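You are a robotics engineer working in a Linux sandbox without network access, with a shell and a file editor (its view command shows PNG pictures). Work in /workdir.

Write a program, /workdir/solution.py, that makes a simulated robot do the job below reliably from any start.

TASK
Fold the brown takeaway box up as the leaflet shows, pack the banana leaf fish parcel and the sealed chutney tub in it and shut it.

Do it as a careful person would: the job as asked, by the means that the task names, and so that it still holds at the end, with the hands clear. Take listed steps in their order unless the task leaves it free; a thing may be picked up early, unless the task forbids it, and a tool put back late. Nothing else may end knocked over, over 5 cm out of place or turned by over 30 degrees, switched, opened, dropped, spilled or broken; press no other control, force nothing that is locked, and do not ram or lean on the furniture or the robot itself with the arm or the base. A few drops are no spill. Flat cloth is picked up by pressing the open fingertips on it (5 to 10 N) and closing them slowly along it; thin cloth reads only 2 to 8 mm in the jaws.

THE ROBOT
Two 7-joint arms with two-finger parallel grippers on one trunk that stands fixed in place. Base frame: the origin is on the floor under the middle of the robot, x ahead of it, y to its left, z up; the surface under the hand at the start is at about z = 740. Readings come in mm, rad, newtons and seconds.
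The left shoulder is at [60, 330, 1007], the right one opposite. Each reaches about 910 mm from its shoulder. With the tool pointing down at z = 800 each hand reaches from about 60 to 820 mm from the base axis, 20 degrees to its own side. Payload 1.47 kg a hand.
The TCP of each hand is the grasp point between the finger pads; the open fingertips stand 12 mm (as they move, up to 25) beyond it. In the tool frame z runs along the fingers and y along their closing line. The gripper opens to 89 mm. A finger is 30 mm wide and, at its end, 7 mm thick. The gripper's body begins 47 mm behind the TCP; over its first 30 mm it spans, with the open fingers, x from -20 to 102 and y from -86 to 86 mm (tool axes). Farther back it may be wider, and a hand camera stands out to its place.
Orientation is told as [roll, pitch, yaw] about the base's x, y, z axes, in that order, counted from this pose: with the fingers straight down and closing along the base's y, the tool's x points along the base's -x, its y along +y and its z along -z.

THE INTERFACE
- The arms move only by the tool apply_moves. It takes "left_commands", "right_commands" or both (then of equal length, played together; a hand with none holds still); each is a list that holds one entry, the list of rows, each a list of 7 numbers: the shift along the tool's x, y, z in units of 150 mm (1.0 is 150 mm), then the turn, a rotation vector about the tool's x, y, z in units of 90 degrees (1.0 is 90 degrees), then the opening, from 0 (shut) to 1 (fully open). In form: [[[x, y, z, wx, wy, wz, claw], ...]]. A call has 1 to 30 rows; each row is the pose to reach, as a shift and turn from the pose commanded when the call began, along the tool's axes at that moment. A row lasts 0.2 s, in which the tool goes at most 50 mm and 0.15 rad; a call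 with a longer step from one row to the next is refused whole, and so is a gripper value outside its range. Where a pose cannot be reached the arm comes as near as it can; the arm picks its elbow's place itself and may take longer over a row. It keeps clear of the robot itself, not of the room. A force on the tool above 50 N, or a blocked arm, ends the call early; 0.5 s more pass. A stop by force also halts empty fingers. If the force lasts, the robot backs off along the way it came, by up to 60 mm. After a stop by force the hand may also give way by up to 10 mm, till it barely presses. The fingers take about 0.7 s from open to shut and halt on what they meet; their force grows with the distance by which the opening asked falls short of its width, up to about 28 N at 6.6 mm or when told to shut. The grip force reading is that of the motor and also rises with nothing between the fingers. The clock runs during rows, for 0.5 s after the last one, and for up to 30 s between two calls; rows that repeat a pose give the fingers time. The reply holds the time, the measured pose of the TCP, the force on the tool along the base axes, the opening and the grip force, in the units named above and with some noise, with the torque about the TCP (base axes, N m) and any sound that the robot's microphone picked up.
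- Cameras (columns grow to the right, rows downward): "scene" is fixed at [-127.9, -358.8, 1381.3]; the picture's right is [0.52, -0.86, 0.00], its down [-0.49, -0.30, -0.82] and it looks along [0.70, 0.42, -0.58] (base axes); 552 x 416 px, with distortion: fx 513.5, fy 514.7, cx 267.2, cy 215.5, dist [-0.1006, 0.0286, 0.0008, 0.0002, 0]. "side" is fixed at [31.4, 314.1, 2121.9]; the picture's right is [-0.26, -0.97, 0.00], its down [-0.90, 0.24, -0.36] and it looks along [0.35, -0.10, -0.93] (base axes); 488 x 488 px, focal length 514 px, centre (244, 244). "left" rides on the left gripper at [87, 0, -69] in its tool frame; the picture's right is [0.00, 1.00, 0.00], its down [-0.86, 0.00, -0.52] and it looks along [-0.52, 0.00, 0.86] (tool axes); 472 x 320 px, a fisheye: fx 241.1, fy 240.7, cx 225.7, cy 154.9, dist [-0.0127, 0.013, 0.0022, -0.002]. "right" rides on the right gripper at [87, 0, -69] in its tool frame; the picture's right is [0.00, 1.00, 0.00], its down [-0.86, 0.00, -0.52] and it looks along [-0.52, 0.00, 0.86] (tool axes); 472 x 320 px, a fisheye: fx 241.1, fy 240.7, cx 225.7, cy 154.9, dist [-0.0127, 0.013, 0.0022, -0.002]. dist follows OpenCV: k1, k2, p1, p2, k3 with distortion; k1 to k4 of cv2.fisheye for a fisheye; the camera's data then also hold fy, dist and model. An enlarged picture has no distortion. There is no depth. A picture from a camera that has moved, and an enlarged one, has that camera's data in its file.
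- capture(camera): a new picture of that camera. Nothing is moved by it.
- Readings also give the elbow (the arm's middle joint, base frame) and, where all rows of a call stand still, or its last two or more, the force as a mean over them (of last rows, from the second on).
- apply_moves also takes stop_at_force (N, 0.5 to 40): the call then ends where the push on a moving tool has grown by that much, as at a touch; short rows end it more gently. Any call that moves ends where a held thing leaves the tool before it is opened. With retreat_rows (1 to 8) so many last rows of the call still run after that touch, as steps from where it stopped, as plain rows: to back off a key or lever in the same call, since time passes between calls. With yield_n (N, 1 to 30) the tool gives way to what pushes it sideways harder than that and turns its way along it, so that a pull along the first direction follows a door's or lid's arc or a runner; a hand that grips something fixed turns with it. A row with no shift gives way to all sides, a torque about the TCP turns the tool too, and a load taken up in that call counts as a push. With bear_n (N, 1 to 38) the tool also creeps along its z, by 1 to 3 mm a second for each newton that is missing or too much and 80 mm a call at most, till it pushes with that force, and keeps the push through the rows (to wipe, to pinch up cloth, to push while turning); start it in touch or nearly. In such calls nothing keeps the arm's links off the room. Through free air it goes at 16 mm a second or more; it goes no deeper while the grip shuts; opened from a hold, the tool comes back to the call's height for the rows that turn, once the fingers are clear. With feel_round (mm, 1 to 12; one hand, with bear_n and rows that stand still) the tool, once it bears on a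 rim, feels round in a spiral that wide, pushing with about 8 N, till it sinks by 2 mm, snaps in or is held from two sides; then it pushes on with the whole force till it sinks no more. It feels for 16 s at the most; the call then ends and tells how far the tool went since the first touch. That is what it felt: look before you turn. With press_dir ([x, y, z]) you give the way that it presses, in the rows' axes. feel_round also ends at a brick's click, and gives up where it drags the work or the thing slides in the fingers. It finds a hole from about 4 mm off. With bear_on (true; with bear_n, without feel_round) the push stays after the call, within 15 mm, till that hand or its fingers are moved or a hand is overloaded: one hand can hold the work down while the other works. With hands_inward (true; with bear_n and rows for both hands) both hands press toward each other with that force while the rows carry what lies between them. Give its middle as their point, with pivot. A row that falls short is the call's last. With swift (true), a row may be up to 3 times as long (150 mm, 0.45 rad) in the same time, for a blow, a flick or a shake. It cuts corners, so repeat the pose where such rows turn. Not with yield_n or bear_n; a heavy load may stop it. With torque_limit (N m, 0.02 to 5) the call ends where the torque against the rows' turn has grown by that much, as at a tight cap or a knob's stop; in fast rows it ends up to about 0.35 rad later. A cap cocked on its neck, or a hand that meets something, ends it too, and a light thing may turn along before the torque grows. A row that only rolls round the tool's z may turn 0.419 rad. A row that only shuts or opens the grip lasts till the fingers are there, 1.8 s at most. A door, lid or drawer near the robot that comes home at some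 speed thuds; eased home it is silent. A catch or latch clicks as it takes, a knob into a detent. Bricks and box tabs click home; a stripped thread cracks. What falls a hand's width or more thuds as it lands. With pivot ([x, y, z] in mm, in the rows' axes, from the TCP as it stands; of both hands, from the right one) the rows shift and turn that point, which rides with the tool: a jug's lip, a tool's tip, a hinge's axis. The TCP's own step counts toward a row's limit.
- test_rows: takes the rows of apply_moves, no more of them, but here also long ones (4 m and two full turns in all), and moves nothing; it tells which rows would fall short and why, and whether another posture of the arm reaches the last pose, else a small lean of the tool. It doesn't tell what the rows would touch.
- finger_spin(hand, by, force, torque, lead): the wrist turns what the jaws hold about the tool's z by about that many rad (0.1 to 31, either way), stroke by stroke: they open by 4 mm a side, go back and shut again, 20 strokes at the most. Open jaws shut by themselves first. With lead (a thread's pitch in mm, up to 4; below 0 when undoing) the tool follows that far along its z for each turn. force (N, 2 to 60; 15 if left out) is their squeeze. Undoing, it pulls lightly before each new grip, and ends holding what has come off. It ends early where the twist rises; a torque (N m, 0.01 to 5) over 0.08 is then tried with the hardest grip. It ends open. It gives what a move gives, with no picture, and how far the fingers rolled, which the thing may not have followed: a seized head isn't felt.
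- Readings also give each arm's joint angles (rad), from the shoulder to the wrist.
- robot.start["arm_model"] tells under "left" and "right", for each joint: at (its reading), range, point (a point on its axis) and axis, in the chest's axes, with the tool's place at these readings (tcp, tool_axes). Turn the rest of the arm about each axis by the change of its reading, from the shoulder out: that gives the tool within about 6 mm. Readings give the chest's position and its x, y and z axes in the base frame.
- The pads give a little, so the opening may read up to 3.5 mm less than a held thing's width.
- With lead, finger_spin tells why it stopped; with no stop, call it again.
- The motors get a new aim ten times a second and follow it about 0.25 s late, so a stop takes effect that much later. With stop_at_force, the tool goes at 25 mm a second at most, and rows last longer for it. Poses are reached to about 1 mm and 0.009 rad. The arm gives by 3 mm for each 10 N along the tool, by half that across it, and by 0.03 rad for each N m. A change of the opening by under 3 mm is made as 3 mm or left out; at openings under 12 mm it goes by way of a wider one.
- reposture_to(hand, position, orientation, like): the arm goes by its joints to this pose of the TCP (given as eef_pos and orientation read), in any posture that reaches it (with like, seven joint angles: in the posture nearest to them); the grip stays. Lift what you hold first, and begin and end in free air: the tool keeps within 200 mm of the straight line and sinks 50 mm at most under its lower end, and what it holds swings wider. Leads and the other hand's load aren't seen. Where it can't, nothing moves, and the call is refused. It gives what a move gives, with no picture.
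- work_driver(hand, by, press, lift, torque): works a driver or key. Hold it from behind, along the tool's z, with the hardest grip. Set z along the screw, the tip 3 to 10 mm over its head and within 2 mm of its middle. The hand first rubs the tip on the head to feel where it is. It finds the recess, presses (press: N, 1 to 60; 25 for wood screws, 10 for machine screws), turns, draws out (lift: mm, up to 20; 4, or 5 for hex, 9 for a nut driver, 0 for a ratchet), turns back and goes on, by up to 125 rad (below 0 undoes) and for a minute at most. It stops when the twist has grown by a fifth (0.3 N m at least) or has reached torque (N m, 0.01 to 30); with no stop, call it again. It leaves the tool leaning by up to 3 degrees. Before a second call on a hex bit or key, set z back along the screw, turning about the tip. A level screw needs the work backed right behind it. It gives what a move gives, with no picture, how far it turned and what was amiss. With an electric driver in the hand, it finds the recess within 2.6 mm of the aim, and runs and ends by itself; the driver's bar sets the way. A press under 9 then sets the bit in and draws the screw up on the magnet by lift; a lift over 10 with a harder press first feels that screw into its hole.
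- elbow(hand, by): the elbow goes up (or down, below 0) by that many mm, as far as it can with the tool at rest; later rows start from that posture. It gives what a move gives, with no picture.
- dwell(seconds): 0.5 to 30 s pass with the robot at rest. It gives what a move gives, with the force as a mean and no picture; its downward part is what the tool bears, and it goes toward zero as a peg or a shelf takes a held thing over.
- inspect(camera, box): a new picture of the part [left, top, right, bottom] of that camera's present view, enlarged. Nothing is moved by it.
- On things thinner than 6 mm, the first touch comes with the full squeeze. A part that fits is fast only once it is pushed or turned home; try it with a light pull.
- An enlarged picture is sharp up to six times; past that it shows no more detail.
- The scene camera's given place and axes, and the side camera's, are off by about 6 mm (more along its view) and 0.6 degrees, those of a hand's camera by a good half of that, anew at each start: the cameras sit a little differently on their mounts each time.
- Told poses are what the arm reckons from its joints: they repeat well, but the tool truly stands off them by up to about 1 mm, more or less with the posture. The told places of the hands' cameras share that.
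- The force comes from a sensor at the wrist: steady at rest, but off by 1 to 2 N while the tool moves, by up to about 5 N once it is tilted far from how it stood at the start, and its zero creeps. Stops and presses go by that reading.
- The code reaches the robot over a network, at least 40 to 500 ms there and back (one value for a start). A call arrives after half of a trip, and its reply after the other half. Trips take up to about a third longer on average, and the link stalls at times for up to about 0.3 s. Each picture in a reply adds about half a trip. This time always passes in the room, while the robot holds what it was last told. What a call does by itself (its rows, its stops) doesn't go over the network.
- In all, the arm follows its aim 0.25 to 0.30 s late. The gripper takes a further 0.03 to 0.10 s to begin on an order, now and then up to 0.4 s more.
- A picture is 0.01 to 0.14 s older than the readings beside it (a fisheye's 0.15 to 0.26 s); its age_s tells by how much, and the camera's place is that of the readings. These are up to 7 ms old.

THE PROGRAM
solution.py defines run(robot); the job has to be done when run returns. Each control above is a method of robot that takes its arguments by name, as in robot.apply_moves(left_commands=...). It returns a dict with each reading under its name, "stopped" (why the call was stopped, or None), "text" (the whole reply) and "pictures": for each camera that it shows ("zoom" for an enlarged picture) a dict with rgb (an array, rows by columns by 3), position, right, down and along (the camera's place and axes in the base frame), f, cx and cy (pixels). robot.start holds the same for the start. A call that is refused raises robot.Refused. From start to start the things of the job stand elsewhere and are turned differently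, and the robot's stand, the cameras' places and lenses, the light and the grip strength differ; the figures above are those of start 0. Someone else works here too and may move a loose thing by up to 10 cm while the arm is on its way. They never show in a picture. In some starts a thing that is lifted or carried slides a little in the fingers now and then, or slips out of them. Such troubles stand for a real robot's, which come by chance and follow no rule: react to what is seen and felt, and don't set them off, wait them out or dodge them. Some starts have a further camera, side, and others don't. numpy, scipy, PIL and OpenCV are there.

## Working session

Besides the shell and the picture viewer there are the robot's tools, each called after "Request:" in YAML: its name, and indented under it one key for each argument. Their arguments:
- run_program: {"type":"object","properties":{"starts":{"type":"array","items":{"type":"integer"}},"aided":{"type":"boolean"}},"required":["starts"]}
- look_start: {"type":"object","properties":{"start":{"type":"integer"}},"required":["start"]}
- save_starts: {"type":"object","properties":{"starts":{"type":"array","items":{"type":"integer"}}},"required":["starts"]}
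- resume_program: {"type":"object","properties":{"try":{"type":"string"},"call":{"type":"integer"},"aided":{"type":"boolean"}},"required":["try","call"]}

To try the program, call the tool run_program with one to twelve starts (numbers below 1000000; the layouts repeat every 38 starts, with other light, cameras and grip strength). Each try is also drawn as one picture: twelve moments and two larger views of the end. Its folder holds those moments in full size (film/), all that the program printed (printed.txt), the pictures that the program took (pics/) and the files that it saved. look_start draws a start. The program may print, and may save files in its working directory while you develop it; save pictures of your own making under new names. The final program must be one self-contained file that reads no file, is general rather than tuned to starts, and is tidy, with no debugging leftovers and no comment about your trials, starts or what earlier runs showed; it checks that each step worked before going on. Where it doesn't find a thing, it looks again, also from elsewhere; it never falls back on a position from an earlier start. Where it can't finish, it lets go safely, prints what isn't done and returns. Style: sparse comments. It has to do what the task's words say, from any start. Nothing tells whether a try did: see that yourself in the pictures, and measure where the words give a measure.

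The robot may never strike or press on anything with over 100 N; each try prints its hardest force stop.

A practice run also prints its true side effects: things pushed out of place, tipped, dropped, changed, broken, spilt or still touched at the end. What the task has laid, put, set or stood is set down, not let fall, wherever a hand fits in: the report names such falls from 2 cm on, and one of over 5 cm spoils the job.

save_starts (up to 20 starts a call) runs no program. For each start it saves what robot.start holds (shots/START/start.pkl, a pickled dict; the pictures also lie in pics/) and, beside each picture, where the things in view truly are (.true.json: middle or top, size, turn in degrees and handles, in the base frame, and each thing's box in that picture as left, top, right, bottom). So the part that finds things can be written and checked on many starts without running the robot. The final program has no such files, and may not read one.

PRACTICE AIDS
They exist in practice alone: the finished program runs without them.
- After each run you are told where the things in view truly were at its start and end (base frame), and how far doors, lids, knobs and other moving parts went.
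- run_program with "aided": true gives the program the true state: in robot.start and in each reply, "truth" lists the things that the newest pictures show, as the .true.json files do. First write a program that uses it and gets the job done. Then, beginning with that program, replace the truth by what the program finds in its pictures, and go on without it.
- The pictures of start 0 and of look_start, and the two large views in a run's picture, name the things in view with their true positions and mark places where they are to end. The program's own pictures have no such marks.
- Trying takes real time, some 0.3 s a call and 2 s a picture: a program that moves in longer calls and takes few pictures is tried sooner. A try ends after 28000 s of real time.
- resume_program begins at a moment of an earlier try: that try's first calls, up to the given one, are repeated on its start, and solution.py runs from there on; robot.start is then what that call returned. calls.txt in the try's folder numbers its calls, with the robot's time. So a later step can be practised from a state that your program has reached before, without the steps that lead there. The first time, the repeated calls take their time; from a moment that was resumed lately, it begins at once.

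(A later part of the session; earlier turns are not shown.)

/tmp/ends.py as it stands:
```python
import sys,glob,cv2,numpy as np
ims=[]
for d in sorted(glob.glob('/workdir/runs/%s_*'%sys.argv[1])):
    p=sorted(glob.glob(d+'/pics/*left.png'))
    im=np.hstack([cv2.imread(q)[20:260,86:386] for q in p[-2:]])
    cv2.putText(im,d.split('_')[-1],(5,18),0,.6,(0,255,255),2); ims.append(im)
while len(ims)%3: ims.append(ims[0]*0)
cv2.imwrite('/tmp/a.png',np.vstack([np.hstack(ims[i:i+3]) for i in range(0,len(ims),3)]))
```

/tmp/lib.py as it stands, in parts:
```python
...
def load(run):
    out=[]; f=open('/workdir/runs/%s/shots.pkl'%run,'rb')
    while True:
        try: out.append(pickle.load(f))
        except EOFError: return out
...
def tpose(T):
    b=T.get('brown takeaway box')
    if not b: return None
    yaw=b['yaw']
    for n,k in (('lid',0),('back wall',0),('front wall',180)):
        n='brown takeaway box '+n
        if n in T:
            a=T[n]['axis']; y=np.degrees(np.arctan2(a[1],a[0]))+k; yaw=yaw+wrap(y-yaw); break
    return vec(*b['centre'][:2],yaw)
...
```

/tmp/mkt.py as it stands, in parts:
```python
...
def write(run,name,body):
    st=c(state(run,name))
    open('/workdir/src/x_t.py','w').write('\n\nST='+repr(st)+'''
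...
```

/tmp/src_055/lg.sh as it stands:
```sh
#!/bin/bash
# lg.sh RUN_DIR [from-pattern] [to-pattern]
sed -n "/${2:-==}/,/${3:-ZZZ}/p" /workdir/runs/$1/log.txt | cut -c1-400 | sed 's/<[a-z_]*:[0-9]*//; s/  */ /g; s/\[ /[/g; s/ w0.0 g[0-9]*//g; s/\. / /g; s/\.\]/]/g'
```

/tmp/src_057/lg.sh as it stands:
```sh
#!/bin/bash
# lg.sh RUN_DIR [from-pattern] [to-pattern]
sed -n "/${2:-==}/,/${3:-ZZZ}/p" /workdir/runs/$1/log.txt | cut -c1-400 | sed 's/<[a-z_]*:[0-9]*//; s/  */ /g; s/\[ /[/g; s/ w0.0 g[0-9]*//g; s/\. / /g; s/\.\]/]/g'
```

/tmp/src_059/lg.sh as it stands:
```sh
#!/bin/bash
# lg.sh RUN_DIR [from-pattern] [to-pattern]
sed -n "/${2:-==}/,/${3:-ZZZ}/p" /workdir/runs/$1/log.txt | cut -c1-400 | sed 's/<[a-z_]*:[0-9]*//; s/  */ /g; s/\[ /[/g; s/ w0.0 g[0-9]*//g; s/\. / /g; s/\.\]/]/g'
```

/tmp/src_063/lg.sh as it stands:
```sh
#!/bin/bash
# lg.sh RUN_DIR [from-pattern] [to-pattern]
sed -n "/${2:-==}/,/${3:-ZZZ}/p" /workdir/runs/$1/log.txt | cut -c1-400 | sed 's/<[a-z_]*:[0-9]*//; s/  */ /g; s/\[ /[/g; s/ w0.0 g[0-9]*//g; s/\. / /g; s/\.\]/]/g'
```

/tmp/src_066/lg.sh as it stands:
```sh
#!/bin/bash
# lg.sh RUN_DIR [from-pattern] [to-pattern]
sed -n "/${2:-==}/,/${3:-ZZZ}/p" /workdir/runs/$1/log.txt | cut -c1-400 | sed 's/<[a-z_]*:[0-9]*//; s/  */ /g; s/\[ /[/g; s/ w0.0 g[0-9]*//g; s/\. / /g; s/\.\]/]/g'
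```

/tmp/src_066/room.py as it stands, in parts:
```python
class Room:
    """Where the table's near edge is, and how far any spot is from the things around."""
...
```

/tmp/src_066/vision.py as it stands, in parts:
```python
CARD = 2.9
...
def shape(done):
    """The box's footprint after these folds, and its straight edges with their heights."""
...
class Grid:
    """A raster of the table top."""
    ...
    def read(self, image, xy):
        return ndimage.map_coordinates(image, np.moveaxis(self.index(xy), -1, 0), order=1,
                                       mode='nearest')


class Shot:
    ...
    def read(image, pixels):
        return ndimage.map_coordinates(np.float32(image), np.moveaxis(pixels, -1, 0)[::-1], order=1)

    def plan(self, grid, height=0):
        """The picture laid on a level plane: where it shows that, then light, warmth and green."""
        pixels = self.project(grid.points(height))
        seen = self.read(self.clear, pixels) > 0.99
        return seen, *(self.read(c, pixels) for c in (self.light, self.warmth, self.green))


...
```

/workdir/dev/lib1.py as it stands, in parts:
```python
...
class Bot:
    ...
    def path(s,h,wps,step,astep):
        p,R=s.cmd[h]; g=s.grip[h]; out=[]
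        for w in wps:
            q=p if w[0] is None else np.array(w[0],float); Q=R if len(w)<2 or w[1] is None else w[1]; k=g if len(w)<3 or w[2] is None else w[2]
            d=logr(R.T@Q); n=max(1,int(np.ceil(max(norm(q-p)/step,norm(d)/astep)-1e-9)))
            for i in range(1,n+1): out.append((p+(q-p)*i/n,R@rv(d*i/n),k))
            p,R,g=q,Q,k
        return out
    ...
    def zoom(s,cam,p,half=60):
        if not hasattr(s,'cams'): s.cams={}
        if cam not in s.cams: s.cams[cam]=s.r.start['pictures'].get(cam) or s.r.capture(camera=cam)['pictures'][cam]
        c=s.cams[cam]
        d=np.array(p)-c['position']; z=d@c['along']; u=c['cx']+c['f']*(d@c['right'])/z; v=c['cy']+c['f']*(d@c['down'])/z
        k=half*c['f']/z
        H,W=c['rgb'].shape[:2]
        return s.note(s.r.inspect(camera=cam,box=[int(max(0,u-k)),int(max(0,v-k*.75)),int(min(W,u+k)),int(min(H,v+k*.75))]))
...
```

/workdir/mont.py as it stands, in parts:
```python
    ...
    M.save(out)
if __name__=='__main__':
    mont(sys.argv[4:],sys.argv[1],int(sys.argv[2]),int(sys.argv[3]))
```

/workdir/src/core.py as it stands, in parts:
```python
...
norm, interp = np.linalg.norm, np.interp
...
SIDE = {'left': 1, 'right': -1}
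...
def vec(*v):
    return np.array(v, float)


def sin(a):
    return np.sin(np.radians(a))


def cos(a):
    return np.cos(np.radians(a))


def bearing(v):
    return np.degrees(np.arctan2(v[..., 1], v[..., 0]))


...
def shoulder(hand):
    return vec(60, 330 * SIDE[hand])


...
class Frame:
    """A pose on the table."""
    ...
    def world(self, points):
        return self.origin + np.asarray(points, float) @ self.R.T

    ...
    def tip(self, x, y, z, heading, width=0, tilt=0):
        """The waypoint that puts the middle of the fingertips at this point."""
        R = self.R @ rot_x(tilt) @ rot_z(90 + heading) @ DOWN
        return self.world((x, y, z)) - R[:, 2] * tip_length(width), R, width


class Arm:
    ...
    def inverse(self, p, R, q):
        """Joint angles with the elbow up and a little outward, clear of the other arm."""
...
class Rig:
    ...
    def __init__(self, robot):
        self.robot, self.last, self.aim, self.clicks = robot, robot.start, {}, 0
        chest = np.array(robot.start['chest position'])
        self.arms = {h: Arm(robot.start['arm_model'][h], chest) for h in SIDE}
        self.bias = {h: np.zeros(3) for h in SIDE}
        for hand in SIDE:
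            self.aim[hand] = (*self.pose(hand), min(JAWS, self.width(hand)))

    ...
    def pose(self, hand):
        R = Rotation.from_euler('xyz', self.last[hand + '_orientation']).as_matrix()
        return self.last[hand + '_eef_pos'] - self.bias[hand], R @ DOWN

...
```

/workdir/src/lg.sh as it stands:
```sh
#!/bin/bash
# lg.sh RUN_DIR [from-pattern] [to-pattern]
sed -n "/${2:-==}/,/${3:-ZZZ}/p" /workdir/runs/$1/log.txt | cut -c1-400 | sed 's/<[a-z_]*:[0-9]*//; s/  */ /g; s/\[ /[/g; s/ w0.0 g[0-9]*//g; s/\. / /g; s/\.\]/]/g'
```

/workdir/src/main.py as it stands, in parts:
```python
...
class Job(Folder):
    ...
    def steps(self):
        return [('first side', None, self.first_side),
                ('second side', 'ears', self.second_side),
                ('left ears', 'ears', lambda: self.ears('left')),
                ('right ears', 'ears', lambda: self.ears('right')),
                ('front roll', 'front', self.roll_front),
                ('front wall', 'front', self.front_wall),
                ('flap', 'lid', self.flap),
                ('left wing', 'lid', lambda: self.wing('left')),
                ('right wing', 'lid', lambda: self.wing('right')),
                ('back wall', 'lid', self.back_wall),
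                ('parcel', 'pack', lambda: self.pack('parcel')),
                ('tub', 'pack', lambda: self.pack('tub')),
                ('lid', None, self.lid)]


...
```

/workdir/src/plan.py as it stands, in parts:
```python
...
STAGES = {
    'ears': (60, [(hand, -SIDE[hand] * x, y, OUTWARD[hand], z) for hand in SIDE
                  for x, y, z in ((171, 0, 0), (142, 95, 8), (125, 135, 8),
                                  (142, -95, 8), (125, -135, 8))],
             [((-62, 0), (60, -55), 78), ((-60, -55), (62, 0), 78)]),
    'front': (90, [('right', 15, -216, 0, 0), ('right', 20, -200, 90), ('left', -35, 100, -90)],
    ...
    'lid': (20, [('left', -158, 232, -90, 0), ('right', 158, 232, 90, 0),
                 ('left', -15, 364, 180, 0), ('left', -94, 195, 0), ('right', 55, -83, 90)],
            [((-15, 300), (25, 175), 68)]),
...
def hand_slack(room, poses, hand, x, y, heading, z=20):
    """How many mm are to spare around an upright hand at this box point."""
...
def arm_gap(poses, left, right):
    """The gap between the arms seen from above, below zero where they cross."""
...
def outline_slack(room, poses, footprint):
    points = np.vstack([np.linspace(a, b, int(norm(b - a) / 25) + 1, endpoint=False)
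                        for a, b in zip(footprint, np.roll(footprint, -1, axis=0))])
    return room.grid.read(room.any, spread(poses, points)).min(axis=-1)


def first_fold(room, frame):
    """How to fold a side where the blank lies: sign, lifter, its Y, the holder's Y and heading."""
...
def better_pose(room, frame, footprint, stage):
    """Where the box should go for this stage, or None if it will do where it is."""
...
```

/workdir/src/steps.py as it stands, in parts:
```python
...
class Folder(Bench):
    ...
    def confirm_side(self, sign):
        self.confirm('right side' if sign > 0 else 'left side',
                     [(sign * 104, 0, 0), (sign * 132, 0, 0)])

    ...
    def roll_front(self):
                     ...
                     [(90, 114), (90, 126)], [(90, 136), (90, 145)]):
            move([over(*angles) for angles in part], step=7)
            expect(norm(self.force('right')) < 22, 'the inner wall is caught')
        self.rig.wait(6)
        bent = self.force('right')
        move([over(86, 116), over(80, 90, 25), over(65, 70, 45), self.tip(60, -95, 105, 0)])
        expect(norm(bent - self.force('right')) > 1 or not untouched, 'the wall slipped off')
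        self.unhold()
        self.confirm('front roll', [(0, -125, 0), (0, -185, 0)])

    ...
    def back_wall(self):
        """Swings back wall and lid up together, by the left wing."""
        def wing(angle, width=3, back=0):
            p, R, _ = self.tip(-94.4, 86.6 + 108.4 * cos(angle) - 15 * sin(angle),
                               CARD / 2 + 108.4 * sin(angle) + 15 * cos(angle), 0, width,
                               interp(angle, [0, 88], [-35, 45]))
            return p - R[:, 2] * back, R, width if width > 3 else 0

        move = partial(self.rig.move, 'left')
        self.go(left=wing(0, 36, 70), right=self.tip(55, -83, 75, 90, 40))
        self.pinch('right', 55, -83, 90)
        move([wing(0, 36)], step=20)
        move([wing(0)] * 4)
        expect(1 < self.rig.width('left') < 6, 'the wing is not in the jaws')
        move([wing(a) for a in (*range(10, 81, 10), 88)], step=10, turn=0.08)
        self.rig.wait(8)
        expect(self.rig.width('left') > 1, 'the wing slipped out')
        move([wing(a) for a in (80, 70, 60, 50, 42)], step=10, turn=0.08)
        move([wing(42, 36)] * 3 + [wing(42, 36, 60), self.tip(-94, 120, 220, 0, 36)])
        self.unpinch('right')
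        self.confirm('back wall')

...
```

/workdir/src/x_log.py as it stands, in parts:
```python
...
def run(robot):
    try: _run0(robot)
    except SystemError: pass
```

```bash
cd /workdir; cat /tmp/lib.py; cat > /tmp/v4.py <<'E'
exec(open('/tmp/lib.py').read())
import glob
from multiprocessing import Pool
st=pickle.load(open(sorted(glob.glob('/workdir/shots/*/start.pkl'))[0],'rb'))
arms={h:Arm(st['arm_model'][h],np.array(st['chest position'])) for h in SIDE}
RNG={h:np.array(st['arm_model'][h]['range']) for h in SIDE}
def qq(hand,goal):
    p,R,_=goal
    swing = -SIDE[hand] * np.radians(bearing(p[:2] - shoulder(hand)))
    return arms[hand].inverse(p, R, vec(swing, 0.2, 0, 2, 0, 0.8, 0))
def wing(box,angle):
    return box.tip(-94.4, 86.6 + 108.4 * cos(angle) - 15 * sin(angle), CARD / 2 + 108.4 * sin(angle) + 15 * cos(angle), 0, 3, interp(angle, [0, 88], [-35, 45]))
def slackof(room,box,fp,stage):
    poses=box.pose[None]; setback,spots,pairs=STAGES[stage]
    return np.min([outline_slack(room, poses, fp), poses[:, 0] - room.edge - setback]+[hand_slack(room, poses, *spot) for spot in spots]+[arm_gap(poses, l, r) - gap for l, r, gap in pairs])
def one(run):
    edge,a,t=pickle.load(open(run+'/room.pkl','rb')); room=Room.__new__(Room); room.grid=Grid(4); room.edge=edge; room.any=np.float32(a); room.tall=np.float32(t)
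    f=open(run+'/states.pkl','rb'); box=Frame(*pickle.load(f)['box']); o=[]
    done={'right side' if first_fold(room,box)[0]>0 else 'left side'}
    for stage,add in (('ears',['right side','left side']),('front',['front roll','front wall']),('lid',['flap','left wing','right wing','back wall']),('pack',[])):
        fp=shape(done)[0]; g=better_pose(room,box,fp,stage)
        if g is not None: box=Frame(*g)
        if stage=='lid':
            q=qq('left',wing(box,88)); w=box.world((-94,-120,0))[:2]
            o.append('%s s%.0f q4 %.2f d%.0f'%(box.pose.astype(int),slackof(room,box,fp,stage),q[3],norm(w-shoulder('left'))))
        done|=set(add)
    return '%2d %d '%(int(run.split('start')[1])%38,edge)+' | '.join(o)
runs={}
for r in sorted(glob.glob('/workdir/runs/05[789]_*')+glob.glob('/workdir/runs/06[2358]_*')):
    if os.path.exists(r+'/states.pkl') and os.path.exists(r+'/room.pkl'): runs[(int(r.split('start')[1])%38,r.split('/')[-1])]=r
if __name__=='__main__':
  print(RNG['left'].round(2).tolist())
  with Pool(4) as p:
    for l in p.map(one,[runs[k] for k in sorted(runs)]): print(l.replace('  ',' ').replace('[ ','['))
E
python3 /tmp/v4.py
```

```text
import pickle, sys, numpy as np, cv2, os
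src=''.join(open('/workdir/src/'+f).read()+'\n\n' for f in ('core.py','vision.py','room.py','plan.py','steps.py','main.py'))
exec(src)
np.set_printoptions(precision=1,suppress=True,linewidth=200)
def load(run):
    out=[]; f=open('/workdir/runs/%s/shots.pkl'%run,'rb')
    while True:
        try: out.append(pickle.load(f))
        except EOFError: return out
def mk(s,fix=None): return Shot(s['pic'],s['tool'],s['width'],s['fix'] if fix is None else fix)
def tpose(T):
    b=T.get('brown takeaway box')
    if not b: return None
    yaw=b['yaw']
    for n,k in (('lid',0),('back wall',0),('front wall',180)):
        n='brown takeaway box '+n
        if n in T:
            a=T[n]['axis']; y=np.degrees(np.arctan2(a[1],a[0]))+k; yaw=yaw+wrap(y-yaw); break
    return vec(*b['centre'][:2],yaw)
def draw(shot,frame,edges,k=3,col=(255,0,0),im=None):
    if im is None: im=cv2.resize(shot.camera['rgb'],None,fx=k,fy=k,interpolation=cv2.INTER_CUBIC)
    for a,b,z in edges:
        d=(b-a)/norm(b-a); outside=(frame.local(shot.position)-a)@(d[1],-d[0],0)>0
        run=np.linspace(a,b,12)+(0,0,0 if outside else z)
        for p in shot.project(frame.world(run)): cv2.circle(im,tuple(np.int32((p+.5)*k)),1,col,-1)
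    return im
def save(n,im): cv2.imwrite(n,im[...,::-1])
[[-3.05, 3.05], [-2.02, 2.06], [-3.05, 3.05], [-0.05, 3.16], [-3.05, 3.05], [-1.66, 3.11], [-3.05, 3.05]]
 0 298 [340 80 -78] s22 q4 2.92 d232
 0 298 [340 80 -82] s20 q4 2.90 d228
 0 298 [350 80 -78] s18 q4 2.89 d239
 1 198 [320 60 -90] s18 q4 2.89 d225
 1 198 [320 60 -90] s18 q4 2.89 d225
 1 194 [320 60 -90] s18 q4 2.89 d225
 2 298 [340 80 -86] s18 q4 2.88 d225
 2 298 [340 80 -86] s18 q4 2.88 d225
 2 298 [340 80 -86] s18 q4 2.88 d225
 3 246 [300 60 -90] s20 q4 2.95 d213
 3 246 [300 50 -90] s22 q4 2.93 d221
 3 250 [300 60 -90] s19 q4 2.95 d213
 4 246 [320 60 -90] s18 q4 2.89 d225
 4 250 [320 60 -90] s18 q4 2.89 d225
 4 246 [320 60 -90] s18 q4 2.89 d225
 5 298 [350 80 -86] s17 q4 2.85 d232
 5 298 [340 80 -86] s18 q4 2.88 d225
 5 298 [350 80 -86] s17 q4 2.85 d232
 6 246 [320 60 -90] s18 q4 2.89 d225
 6 246 [320 60 -90] s18 q4 2.89 d225
 6 246 [320 60 -90] s18 q4 2.89 d225
 7 246 [370 120 -74] s22 q4 2.91 d228
 7 250 [370 120 -74] s22 q4 2.91 d228
 7 246 [380 120 -78] s17 q4 2.85 d232
 8 198 [340 80 -86] s18 q4 2.88 d225
 8 198 [340 80 -86] s18 q4 2.88 d225
 9 298 [370 100 -78] s20 q4 2.86 d238
10 250 [300 20 -90] s21 q4 2.85 d247
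11 246 [360 100 -82] s18 q4 2.87 d228
12 298 [360 80 -82] s18 q4 2.84 d242
13 350 [390 90 -74] s18 q4 2.80 d263
14 298 [360 80 -82] s21 q4 2.84 d242
15 298 [340 80 -86] s18 q4 2.88 d225
16 246 [340 100 -82] s19 q4 2.94 d213
17 346 [380 40 -74] s14 q4 2.73 d293
18 246 [370 100 -78] s22 q4 2.86 d238
19 202 [360 80 -82] s21 q4 2.84 d242
20 250 [340 80 -86] s18 q4 2.88 d225
21 298 [360 80 -82] s21 q4 2.84 d242
22 198 [290 120 -82] s17 q4 3.17 d166
22 198 [290 120 -82] s17 q4 3.17 d166
22 198 [290 120 -82] s17 q4 3.17 d166
22 198 [290 150 -74] s18 q4 3.28 d151
23 246 [320 60 -90] s18 q4 2.89 d225
24 250 [330 110 -82] s17 q4 2.99 d199
24 246 [330 110 -82] s17 q4 2.99 d199
25 198 [300 50 -90] s20 q4 2.93 d221
26 194 [310 60 -90] s19 q4 2.92 d219
26 198 [310 60 -90] s19 q4 2.92 d219
27 298 [340 80 -86] s18 q4 2.88 d225
29 298 [360 80 -82] s18 q4 2.84 d242
30 250 [380 120 -78] s18 q4 2.85 d232
31 298 [340 80 -86] s18 q4 2.88 d225
32 294 [340 80 -86] s18 q4 2.88 d225
32 298 [340 80 -86] s18 q4 2.88 d225
33 250 [350 100 -82] s18 q4 2.90 d220
34 302 [360 80 -82] s21 q4 2.84 d242
35 298 [340 80 -86] s18 q4 2.88 d225
36 198 [290  0 -82] s18 q4 2.82 d272
37 250 [340 100 -82] s19 q4 2.94 d213
```

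```bash
cd /workdir; src/lg.sh 068_start1028 '== front roll' | head -70; grep -h BIAS runs/068_*/log.txt | head -40
```

```text
== front roll t=300.8
 carry [550 70 -90] ('left', -99, 0, 180) edge 298 outline 18 hand 85
 308 arrange:875 L[-100.5 -0.5 74 ] F[-0.3 -0.2 0.7] w40.0 g0 R[490.5 -182.3 298.8] F[-0.2 -0.3 0.1] el 2(0.1,0.4) 145(-0.4,1.6)
 309 pinch:854 L[-100.8 -1 19.1] F[-0.2 -0.3 0.4] w40.0 g0 
 311 pinch:855 L[-100.7 -1 18.8] F[-0.4 -0.3 0.4] w2.8 g25 
 317 arrange:877 L[-99.2 89.7 18.9] F[-0 -0.5 0.7] w2.8 g25 
 320 unpinch:859 L[-100.8 -0.6 78.6] F[-0.1 -0.2 0.4] w34.0 g0 
 325 look:809 el -27(-0.1,2.1) 145(-0.4,1.6)
 fit #10 [549.2 73.3 -89.5] sup 55 moved [-0.8 3.3 0.5] err [1.2 1.3 0.5] LBE=87 LFE=87 LS=87 RBE=83 RFE=84 RS=86 
 338 posture right el 6(-0.0,1.9) 48(-1.4,-2.1) -> el 7(-0.0,1.9) 0(-0.1,-2.2)
 340 hold_base:980 L[-36.8 49.1 78.6] F[0 0.2 0.4] R[15.5 -217.4 79.8] F[-0.3 -0.3 0 ] el 5(-0.0,1.9) -1(-0.0,-2.2)
 343 hold:838 L[-36.9 50 3.6] F[0.6 0.7 3 ] 
 344 hold:845 L[-36.6 50.2 3.1] F[-0.3 -1.8 16.7] 
 346 hold:845 L[-36.6 50.2 2.9] F[0.5 1.1 25.3] 
 348 touch_down:829 L[-36.6 50.2 2.9] F[0.6 1.3 25.2] R[15.6 -217.3 0.3] F[1.1 -0.7 4 ] 
 BIAS right 0.5
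 351 roll_front:999 L[-36.6 50.2 2.9] F[0.6 1.9 24.5] R[15.2 -207.6 0.1] F[1.9 -13.2 7.9] 
 354 roll_front:1004 L[-36.6 50.5 2.9] F[0.7 1.4 25.3] R[15.9 -192 49.6] F[-0.3 -0.5 0.1] 
 359 wait L[-36.6 50.4 2.9] F[0.7 1.6 25.4] R[15.6 -192.2 49.9] F[-0.2 -0.7 0.2]
 361 roll_front:1007 L[-36.6 50.4 2.9] F[0.6 1.4 25.3] R[15.2 -217.6 2.9] F[-0.4 -0.5 0.1] 
 366 roll_front:1008 L[-36.6 50.4 2.9] F[0.7 1.6 25 ] R[16 -136.4 73.6] F[-0.3 -0.3 -0.2] 
 369 roll_front:1012 L[-36.6 50.4 2.9] F[0.6 1.4 25.1] R[16.4 -75.1 85.3] F[-0.3 -0.3 0.5] 
 371 roll_front:1012 L[-36.6 50.3 2.9] F[0.6 1.4 25.2] R[16.1 -60.3 64.6] F[-0.1 -0.1 0.1] 
 372 roll_front:1012 L[-36.7 50.3 2.9] F[0.7 1.3 25.3] R[16.2 -45.6 43.4] F[-0.1 -0.1 0.3] 
 374 roll_front:1012 L[-36.7 50.3 2.9] F[0.7 1.4 25.3] R[16.4 -42.7 25.2] F[-0.4 -0.3 0.3] 
 376 roll_front:1012 L[-36.7 50.3 2.9] F[0.7 1.2 25.4] R[16.5 -53.5 14.5] F[0 0 0] 
 383 wait L[-36.7 50.3 2.9] F[0.7 1.2 25 ] R[16.4 -53.3 14.2] F[0 0 0.2]
 385 roll_front:1016 L[-36.7 50.3 2.9] F[0.6 1.3 24.8] R[61.1 -96.2 104.9] F[-0.1 -0.3 0.1] 
 FAILED the wall slipped off
 388 back_off:1252 L[-36.7 50.2 2.9] F[0.7 1.2 24.8] R[60.3 -95.2 174.4] F[-0.3 -0.2 -0.1] 
 389 unhold:851 L[-39.5 49.1 9.6] F[0.2 0.1 0.1] 
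 392 back_off:1252 L[-39.2 49.1 80.2] F[0.4 -0 0 ] 
 403 look:809 el -27(-0.1,2.1) -4(0.0,1.2)
 fit #11 [548.7 73.9 -89.4] sup 47 moved [-0.5 0.6 0.1] err [1.7 0.9 0 ] FW=2 LBE=87 LFE=87 LS=86 RBE=83 RFE=84 RS=86 
 415 hold_base:980 L[-34.6 50 80.4] F[0.3 0.1 0 ] R[15.8 -217 79.7] F[-0.2 -0.1 0.3] el 2(-0.1,1.9) 1(0.0,-2.2)
 418 hold:838 L[-34.2 50.1 4 ] F[-0.1 -0.5 1.7] 
 420 hold:845 L[-34.1 50.1 3.2] F[1.4 0.1 15.4] 
 421 hold:845 L[-34.1 50.1 2.9] F[-0.6 0.4 25.7] 
 424 touch_down:829 L[-34.1 50.1 2.9] F[-0.6 0.3 25.8] R[15.4 -217.6 -0.2] F[1.2 -0.8 4.1] 
 BIAS right 0.3
 426 roll_front:999 L[-34.1 50.3 2.9] F[-0.5 1.3 24.8] R[15.5 -207.5 0.1] F[1.6 -13.5 8.2] 
 429 roll_front:1004 L[-34 50.7 2.9] F[-0.4 1 25.4] R[16.6 -192.6 48.6] F[0.1 -3.4 -0.4] 
 434 wait L[-34 50.7 2.9] F[-0.4 1.1 25.3] R[16.6 -192.4 48.8] F[0.4 -3.1 -0.3]
 436 roll_front:1007 L[-34 50.7 2.9] F[-0.3 0.9 25.9] R[15.6 -217.6 3.1] F[-0.6 -0.4 0.1] 
 441 roll_front:1008 L[-34 50.8 2.9] F[-0.2 1.2 25.6] R[15.8 -136.7 74 ] F[-1.2 -2.6 0.4] 
 444 roll_front:1012 L[-34 50.8 2.9] F[-0.2 1.5 25.3] R[15.7 -77.4 85 ] F[0.4 -5.2 1.3] 
 446 roll_front:1012 L[-33.9 50.8 2.9] F[0.1 1.2 25.4] R[15.4 -60.5 66.1] F[-0.3 -3.5 3 ] 
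 447 roll_front:1012 L[-33.9 50.8 2.9] F[-0.2 1.6 25.1] R[13.9 -44.4 50.2] F[-0.1 -3.9 10 ] 
 449 roll_front:1012 L[-33.9 50.8 2.9] F[-0.2 1.5 25.4] R[15.3 -38.4 30.6] F[-0.8 0.8 6.3] 
 451 roll_front:1012 L[-33.9 50.8 2.9] F[-0.1 0.9 25.5] R[16.2 -47.8 18.5] F[-0.8 3 3.7] 
 458 wait L[-33.9 50.7 2.9] F[-0.1 0.9 25.6] R[16.3 -48.7 18 ] F[-0.7 2.2 3.6]
 459 roll_front:1016 L[-33.9 50.7 2.9] F[-0.3 0.8 25.5] R[61.1 -96.4 104.6] F[-0.6 -0.2 0.3] 
 461 unhold:851 L[-33.4 50 10.7] F[0.7 0.2 0.1] 
 472 look:809 el -30(-0.1,2.1) 10(-0.0,1.2)
 fit #12 [549.4 74.2 -89.4] sup 38 moved [0.6 0.4 0.1] err [1.4 2.2 0.1] FW=51 IW=31 LBE=87 LFE=87 LS=87 RBE=83 RFE=84 RS=86 WT=57 
== front wall t=472.0
 479 posture right el 3(-0.1,1.9) -6(1.1,2.6) -> el 3(-0.1,1.9) -6(1.1,2.6)
 481 hold_base:980 L[-35.2 50 80.6] F[0.4 -0.1 0.2] R[19.9 -94.4 115.1] F[-0.7 0 0.1] w86.0 g0 el -0(-0.1,1.9) 23(0.5,3.1)
 483 hold:838 L[-34.5 50.2 4.2] F[1 0.1 1.1] 
 485 hold:845 L[-34.5 50.3 3 ] F[0.1 -1 16.3] 
 487 hold:845 L[-34.5 50.3 2.8] F[-0.2 0.2 25.9] 
 488 front_wall:1036 L[-34.5 50.3 2.8] F[0 0.4 26 ] R[20.8 -95 45.7] F[-1 -0.1 0.2] w86.0 g0 
 492 front_wall:1037 L[-34.5 50.3 2.8] F[-0.2 0.6 25.8] R[20.4 -69.3 52.2] F[-0.7 -1.8 -1.1] w48.4 g1 
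 495 squeeze:1030 L[-34.5 50.4 2.8] F[-0.1 0.6 25.8] R[20.3 -68.1 33.4] F[-0.5 -0.6 2 ] w46.8 g0 
 !! ['stopped in row 5 (right hand): the held thing left the tool; the commanded pose is now the measured one']
 497 squeeze:1030 L[-34.4 50 3.7] F[0.7 -0.6 3.2] R[20.2 -73.2 17.1] F[-0.7 -1.3 1.3] w33.6 g1 
 498 squeeze:1031 L[-34.6 50.6 3.8] F[0.3 1.1 2.8] R[19.8 -71.8 16.5] F[0.9 -5 5.3] w34.4 g3 
 !! ['stopped in row 6 (right hand): the held thing left the tool; the commanded pose is now the measured one']
 500 squeeze:1030 L[-34.5 50.1 3.9] F[0.3 0.8 1.5] R[18.8 -75.7 11.5] F[-0.3 -1.7 1.8] w30.4 g4 
 502 squeeze:1031 L[-34.5 50.1 4.1] F[0.3 -0.1 0.7] R[18.7 -75.8 11.2] F[1 -4.4 7.7] w31.2 g5 
  BIAS left 2.5
  BIAS right -0.2
  BIAS right -0.1
  BIAS left 3.5
  BIAS left 2.5
  BIAS right -0.3
  BIAS right -0.5
  BIAS left 0.3
  BIAS right -0.4
  BIAS left 0.1
  BIAS left 0.1
  BIAS right -0.5
  BIAS right 0.1
  BIAS left -0.0
  BIAS right 0.1
  BIAS left -0.3
  BIAS left -0.2
  BIAS right 0.2
  BIAS left 0.4
  BIAS right 0.2
  BIAS right 0.5
  BIAS right 0.3
  BIAS left 0.6
  BIAS left 0.2
  BIAS right 0.2
  BIAS left 0.2
  BIAS right 0.3
  BIAS right 0.1
  BIAS left 0.3
  BIAS left 0.4
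  BIAS right 0.2
  BIAS left -0.2
  BIAS right 0.5
  BIAS right 0.4
  BIAS left -0.3
  BIAS left -0.3
  BIAS right 0.6
  BIAS left 0.1
  BIAS right 0.4
  BIAS right 0.4
```

```bash
cd /workdir; cp -r src /tmp/src_068; python3 - <<'E'
p='/workdir/src/plan.py'
s=open(p).read()
s=s.replace("""                 ('left', -15, 364, 180, 0), ('left', -94, 195, 0), ('right', 55, -83, 90)],""","""                 ('left', -15, 364, 180, 0), ('left', -94, 195, 0), ('left', -94, -80, 0),
                 ('right', 55, -83, 90)],""")
open(p,'w').write(s)
E
python3 /tmp/v4.py | uniq; python3 /tmp/ends.py 068
```

```text
[[-3.05, 3.05], [-2.02, 2.06], [-3.05, 3.05], [-0.05, 3.16], [-3.05, 3.05], [-1.66, 3.11], [-3.05, 3.05]]
 0 298 [340 80 -78] s22 q4 2.92 d232
 0 298 [340 80 -82] s20 q4 2.90 d228
 0 298 [350 80 -78] s18 q4 2.89 d239
 1 198 [320 60 -90] s18 q4 2.89 d225
 1 194 [320 60 -90] s18 q4 2.89 d225
 2 298 [340 80 -86] s18 q4 2.88 d225
 3 246 [300 60 -90] s20 q4 2.95 d213
 3 246 [300 50 -90] s22 q4 2.93 d221
 3 250 [300 60 -90] s19 q4 2.95 d213
 4 246 [320 60 -90] s18 q4 2.89 d225
 4 250 [320 60 -90] s18 q4 2.89 d225
 4 246 [320 60 -90] s18 q4 2.89 d225
 5 298 [350 80 -86] s17 q4 2.85 d232
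 5 298 [340 80 -86] s18 q4 2.88 d225
 5 298 [350 80 -86] s17 q4 2.85 d232
 6 246 [320 60 -90] s18 q4 2.89 d225
 7 246 [370 120 -74] s22 q4 2.91 d228
 7 250 [370 120 -74] s22 q4 2.91 d228
 7 246 [380 120 -78] s17 q4 2.85 d232
 8 198 [340 80 -86] s18 q4 2.88 d225
 9 298 [370 100 -78] s20 q4 2.86 d238
10 250 [300 20 -90] s21 q4 2.85 d247
11 246 [360 100 -82] s18 q4 2.87 d228
12 298 [360 80 -82] s18 q4 2.84 d242
13 350 [390 90 -74] s18 q4 2.80 d263
14 298 [360 80 -82] s21 q4 2.84 d242
15 298 [340 80 -86] s18 q4 2.88 d225
16 246 [340 100 -82] s19 q4 2.94 d213
17 346 [380 40 -74] s14 q4 2.73 d293
18 246 [370 100 -78] s22 q4 2.86 d238
19 202 [360 80 -82] s21 q4 2.84 d242
20 250 [340 80 -86] s18 q4 2.88 d225
21 298 [360 80 -82] s21 q4 2.84 d242
22 198 [340 130 -78] s17 q4 3.01 d195
22 198 [350 160 -78] s10 q4 3.00 d185
23 246 [320 60 -90] s18 q4 2.89 d225
24 250 [330 110 -82] s17 q4 2.99 d199
24 246 [330 110 -82] s17 q4 2.99 d199
25 198 [300 50 -90] s20 q4 2.93 d221
26 194 [310 60 -90] s19 q4 2.92 d219
26 198 [310 60 -90] s19 q4 2.92 d219
27 298 [340 80 -86] s18 q4 2.88 d225
29 298 [360 80 -82] s18 q4 2.84 d242
30 250 [380 120 -78] s18 q4 2.85 d232
31 298 [340 80 -86] s18 q4 2.88 d225
32 294 [340 80 -86] s18 q4 2.88 d225
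32 298 [340 80 -86] s18 q4 2.88 d225
33 250 [350 100 -82] s18 q4 2.90 d220
34 302 [360 80 -82] s21 q4 2.84 d242
35 298 [340 80 -86] s18 q4 2.88 d225
36 198 [310 -20 -78] s17 q4 2.72 d305
37 250 [340 100 -82] s19 q4 2.94 d213
```

View /tmp/a.png

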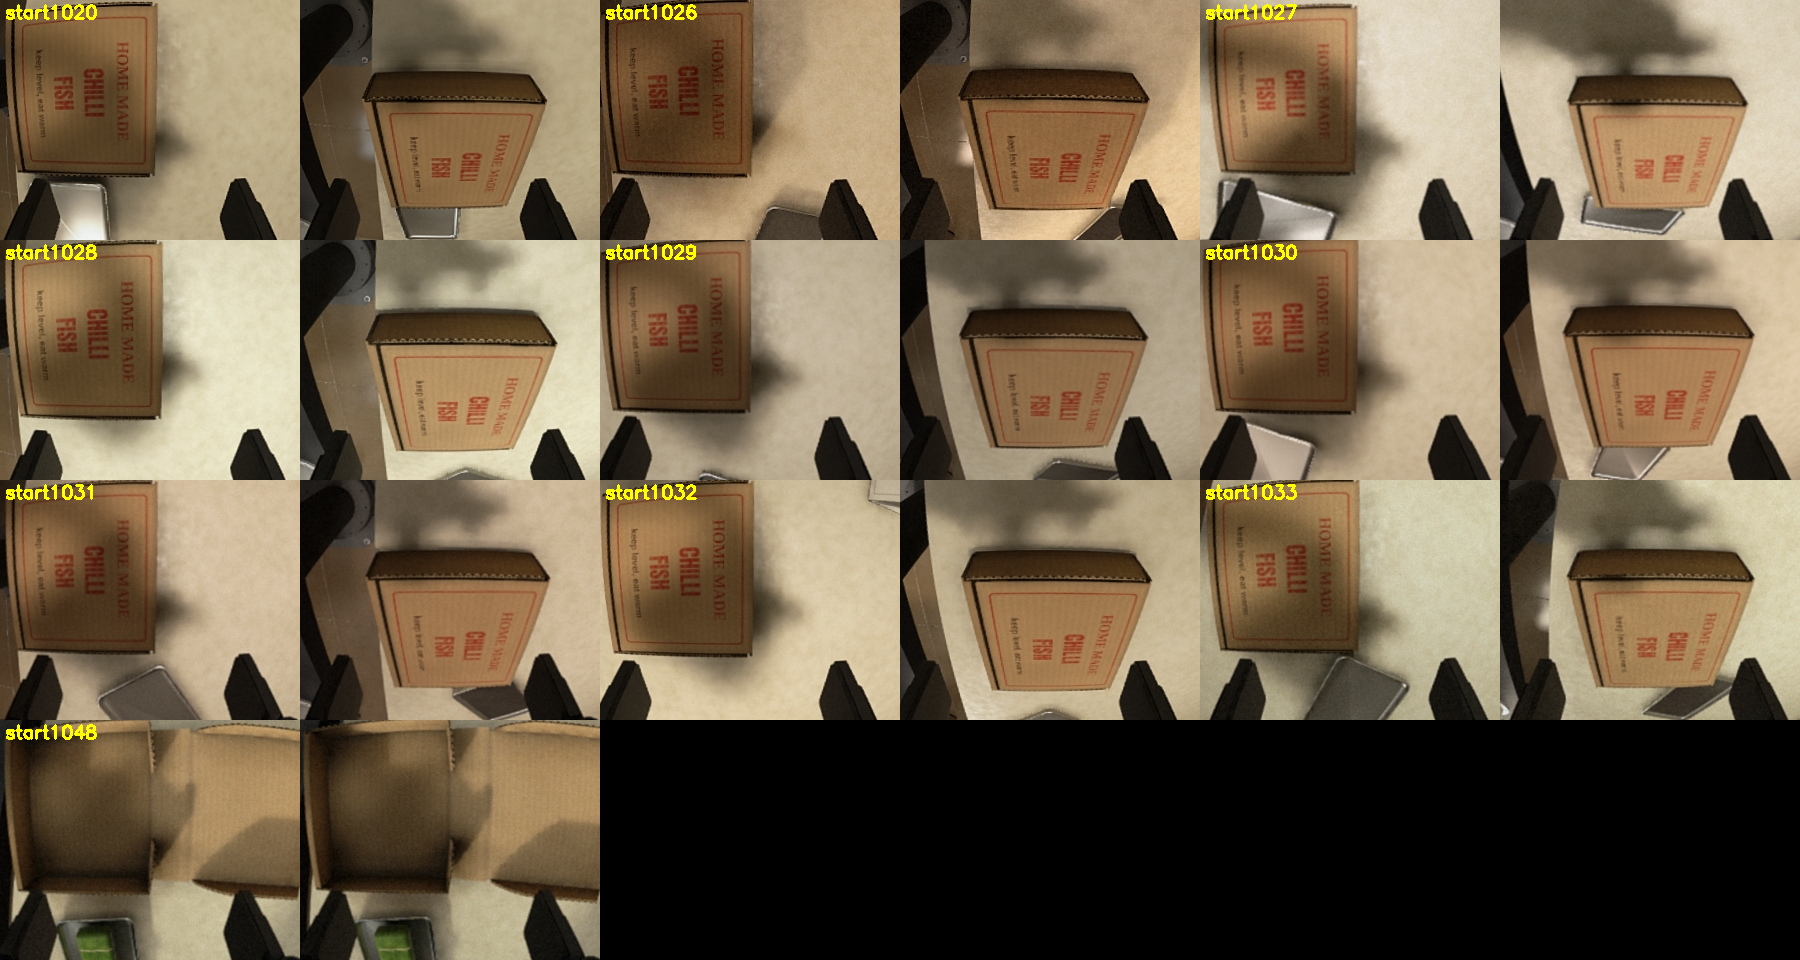

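```bash
cd /workdir; ls pics dev | head -60
```

```text
dev:
build.sh
cam.py
e1.py
e10.py
e11.py
e12.py
e13.py
e14.py
e15.py
e16.py
e17.py
e18.py
e19.py
e2.py
e20.py
e21.py
e22.py
e23.py
e24.py
e25.py
e26.py
e27.py
e28.py
e3.py
e4.py
e5.py
e6.py
e7.py
e8.py
e9.py
fitk.py
lib0.py
lib1.py
ops0.py
ops1.py
ops2.py
ops3.py
ops4.py
ops5.py

pics:
a.png
m0.png
m12.png
m24.png
m36.png
t.png
tops.png
w.png
```

```bash
cd /workdir; ls runs | head -12; ls runs/00[1-4]*/pics | head -60; grep -il leaflet -r dev | head
```

```text
003_start5
004_start14
005_start14
006_start14
007_start14
008_start28
009_start26
010_start26
010_start28
011_start28
012_start28
013_start28
runs/003_start5/pics:
000_left.json
000_left.png
000_right.json
000_right.png
000_scene.json
000_scene.png
000_side.json
000_side.png
001_zoom.json
001_zoom.png
002_zoom.json
002_zoom.png
003_zoom.json
003_zoom.png
004_zoom.json
004_zoom.png
005_zoom.json
005_zoom.png
006_zoom.json
006_zoom.png

runs/004_start14/pics:
000_left.json
000_left.png
000_right.json
000_right.png
000_scene.json
000_scene.png
000_side.json
000_side.png
007_zoom.json
007_zoom.png
020_left.json
020_left.png
021_right.json
021_right.png
022_zoom.json
022_zoom.png
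```

```bash
cd /workdir; python3 - <<'E'
import cv2,glob,numpy as np
fs=sorted(glob.glob('runs/003_start5/pics/*zoom.png')+glob.glob('runs/004_start14/pics/*zoom.png')+glob.glob('runs/00[567]*/pics/*zoom.png'))
print(fs)
ims=[cv2.resize(cv2.imread(f),(450,400)) for f in fs[:12]]
while len(ims)%4: ims.append(ims[0]*0)
cv2.imwrite('/tmp/a.png',np.vstack([np.hstack(ims[i:i+4]) for i in range(0,len(ims),4)]))
E
```

```text
['runs/003_start5/pics/001_zoom.png', 'runs/003_start5/pics/002_zoom.png', 'runs/003_start5/pics/003_zoom.png', 'runs/003_start5/pics/004_zoom.png', 'runs/003_start5/pics/005_zoom.png', 'runs/003_start5/pics/006_zoom.png', 'runs/004_start14/pics/007_zoom.png', 'runs/004_start14/pics/022_zoom.png', 'runs/005_start14/pics/012_zoom.png', 'runs/005_start14/pics/016_zoom.png', 'runs/005_start14/pics/018_zoom.png', 'runs/006_start14/pics/014_zoom.png', 'runs/006_start14/pics/025_zoom.png', 'runs/006_start14/pics/036_zoom.png', 'runs/006_start14/pics/047_zoom.png', 'runs/006_start14/pics/058_zoom.png', 'runs/006_start14/pics/069_zoom.png', 'runs/007_start14/pics/017_zoom.png', 'runs/007_start14/pics/019_zoom.png', 'runs/007_start14/pics/033_zoom.png', 'runs/007_start14/pics/035_zoom.png', 'runs/007_start14/pics/048_zoom.png', 'runs/007_start14/pics/050_zoom.png', 'runs/007_start14/pics/064_zoom.png', 'runs/007_start14/pics/066_zoom.png']
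```

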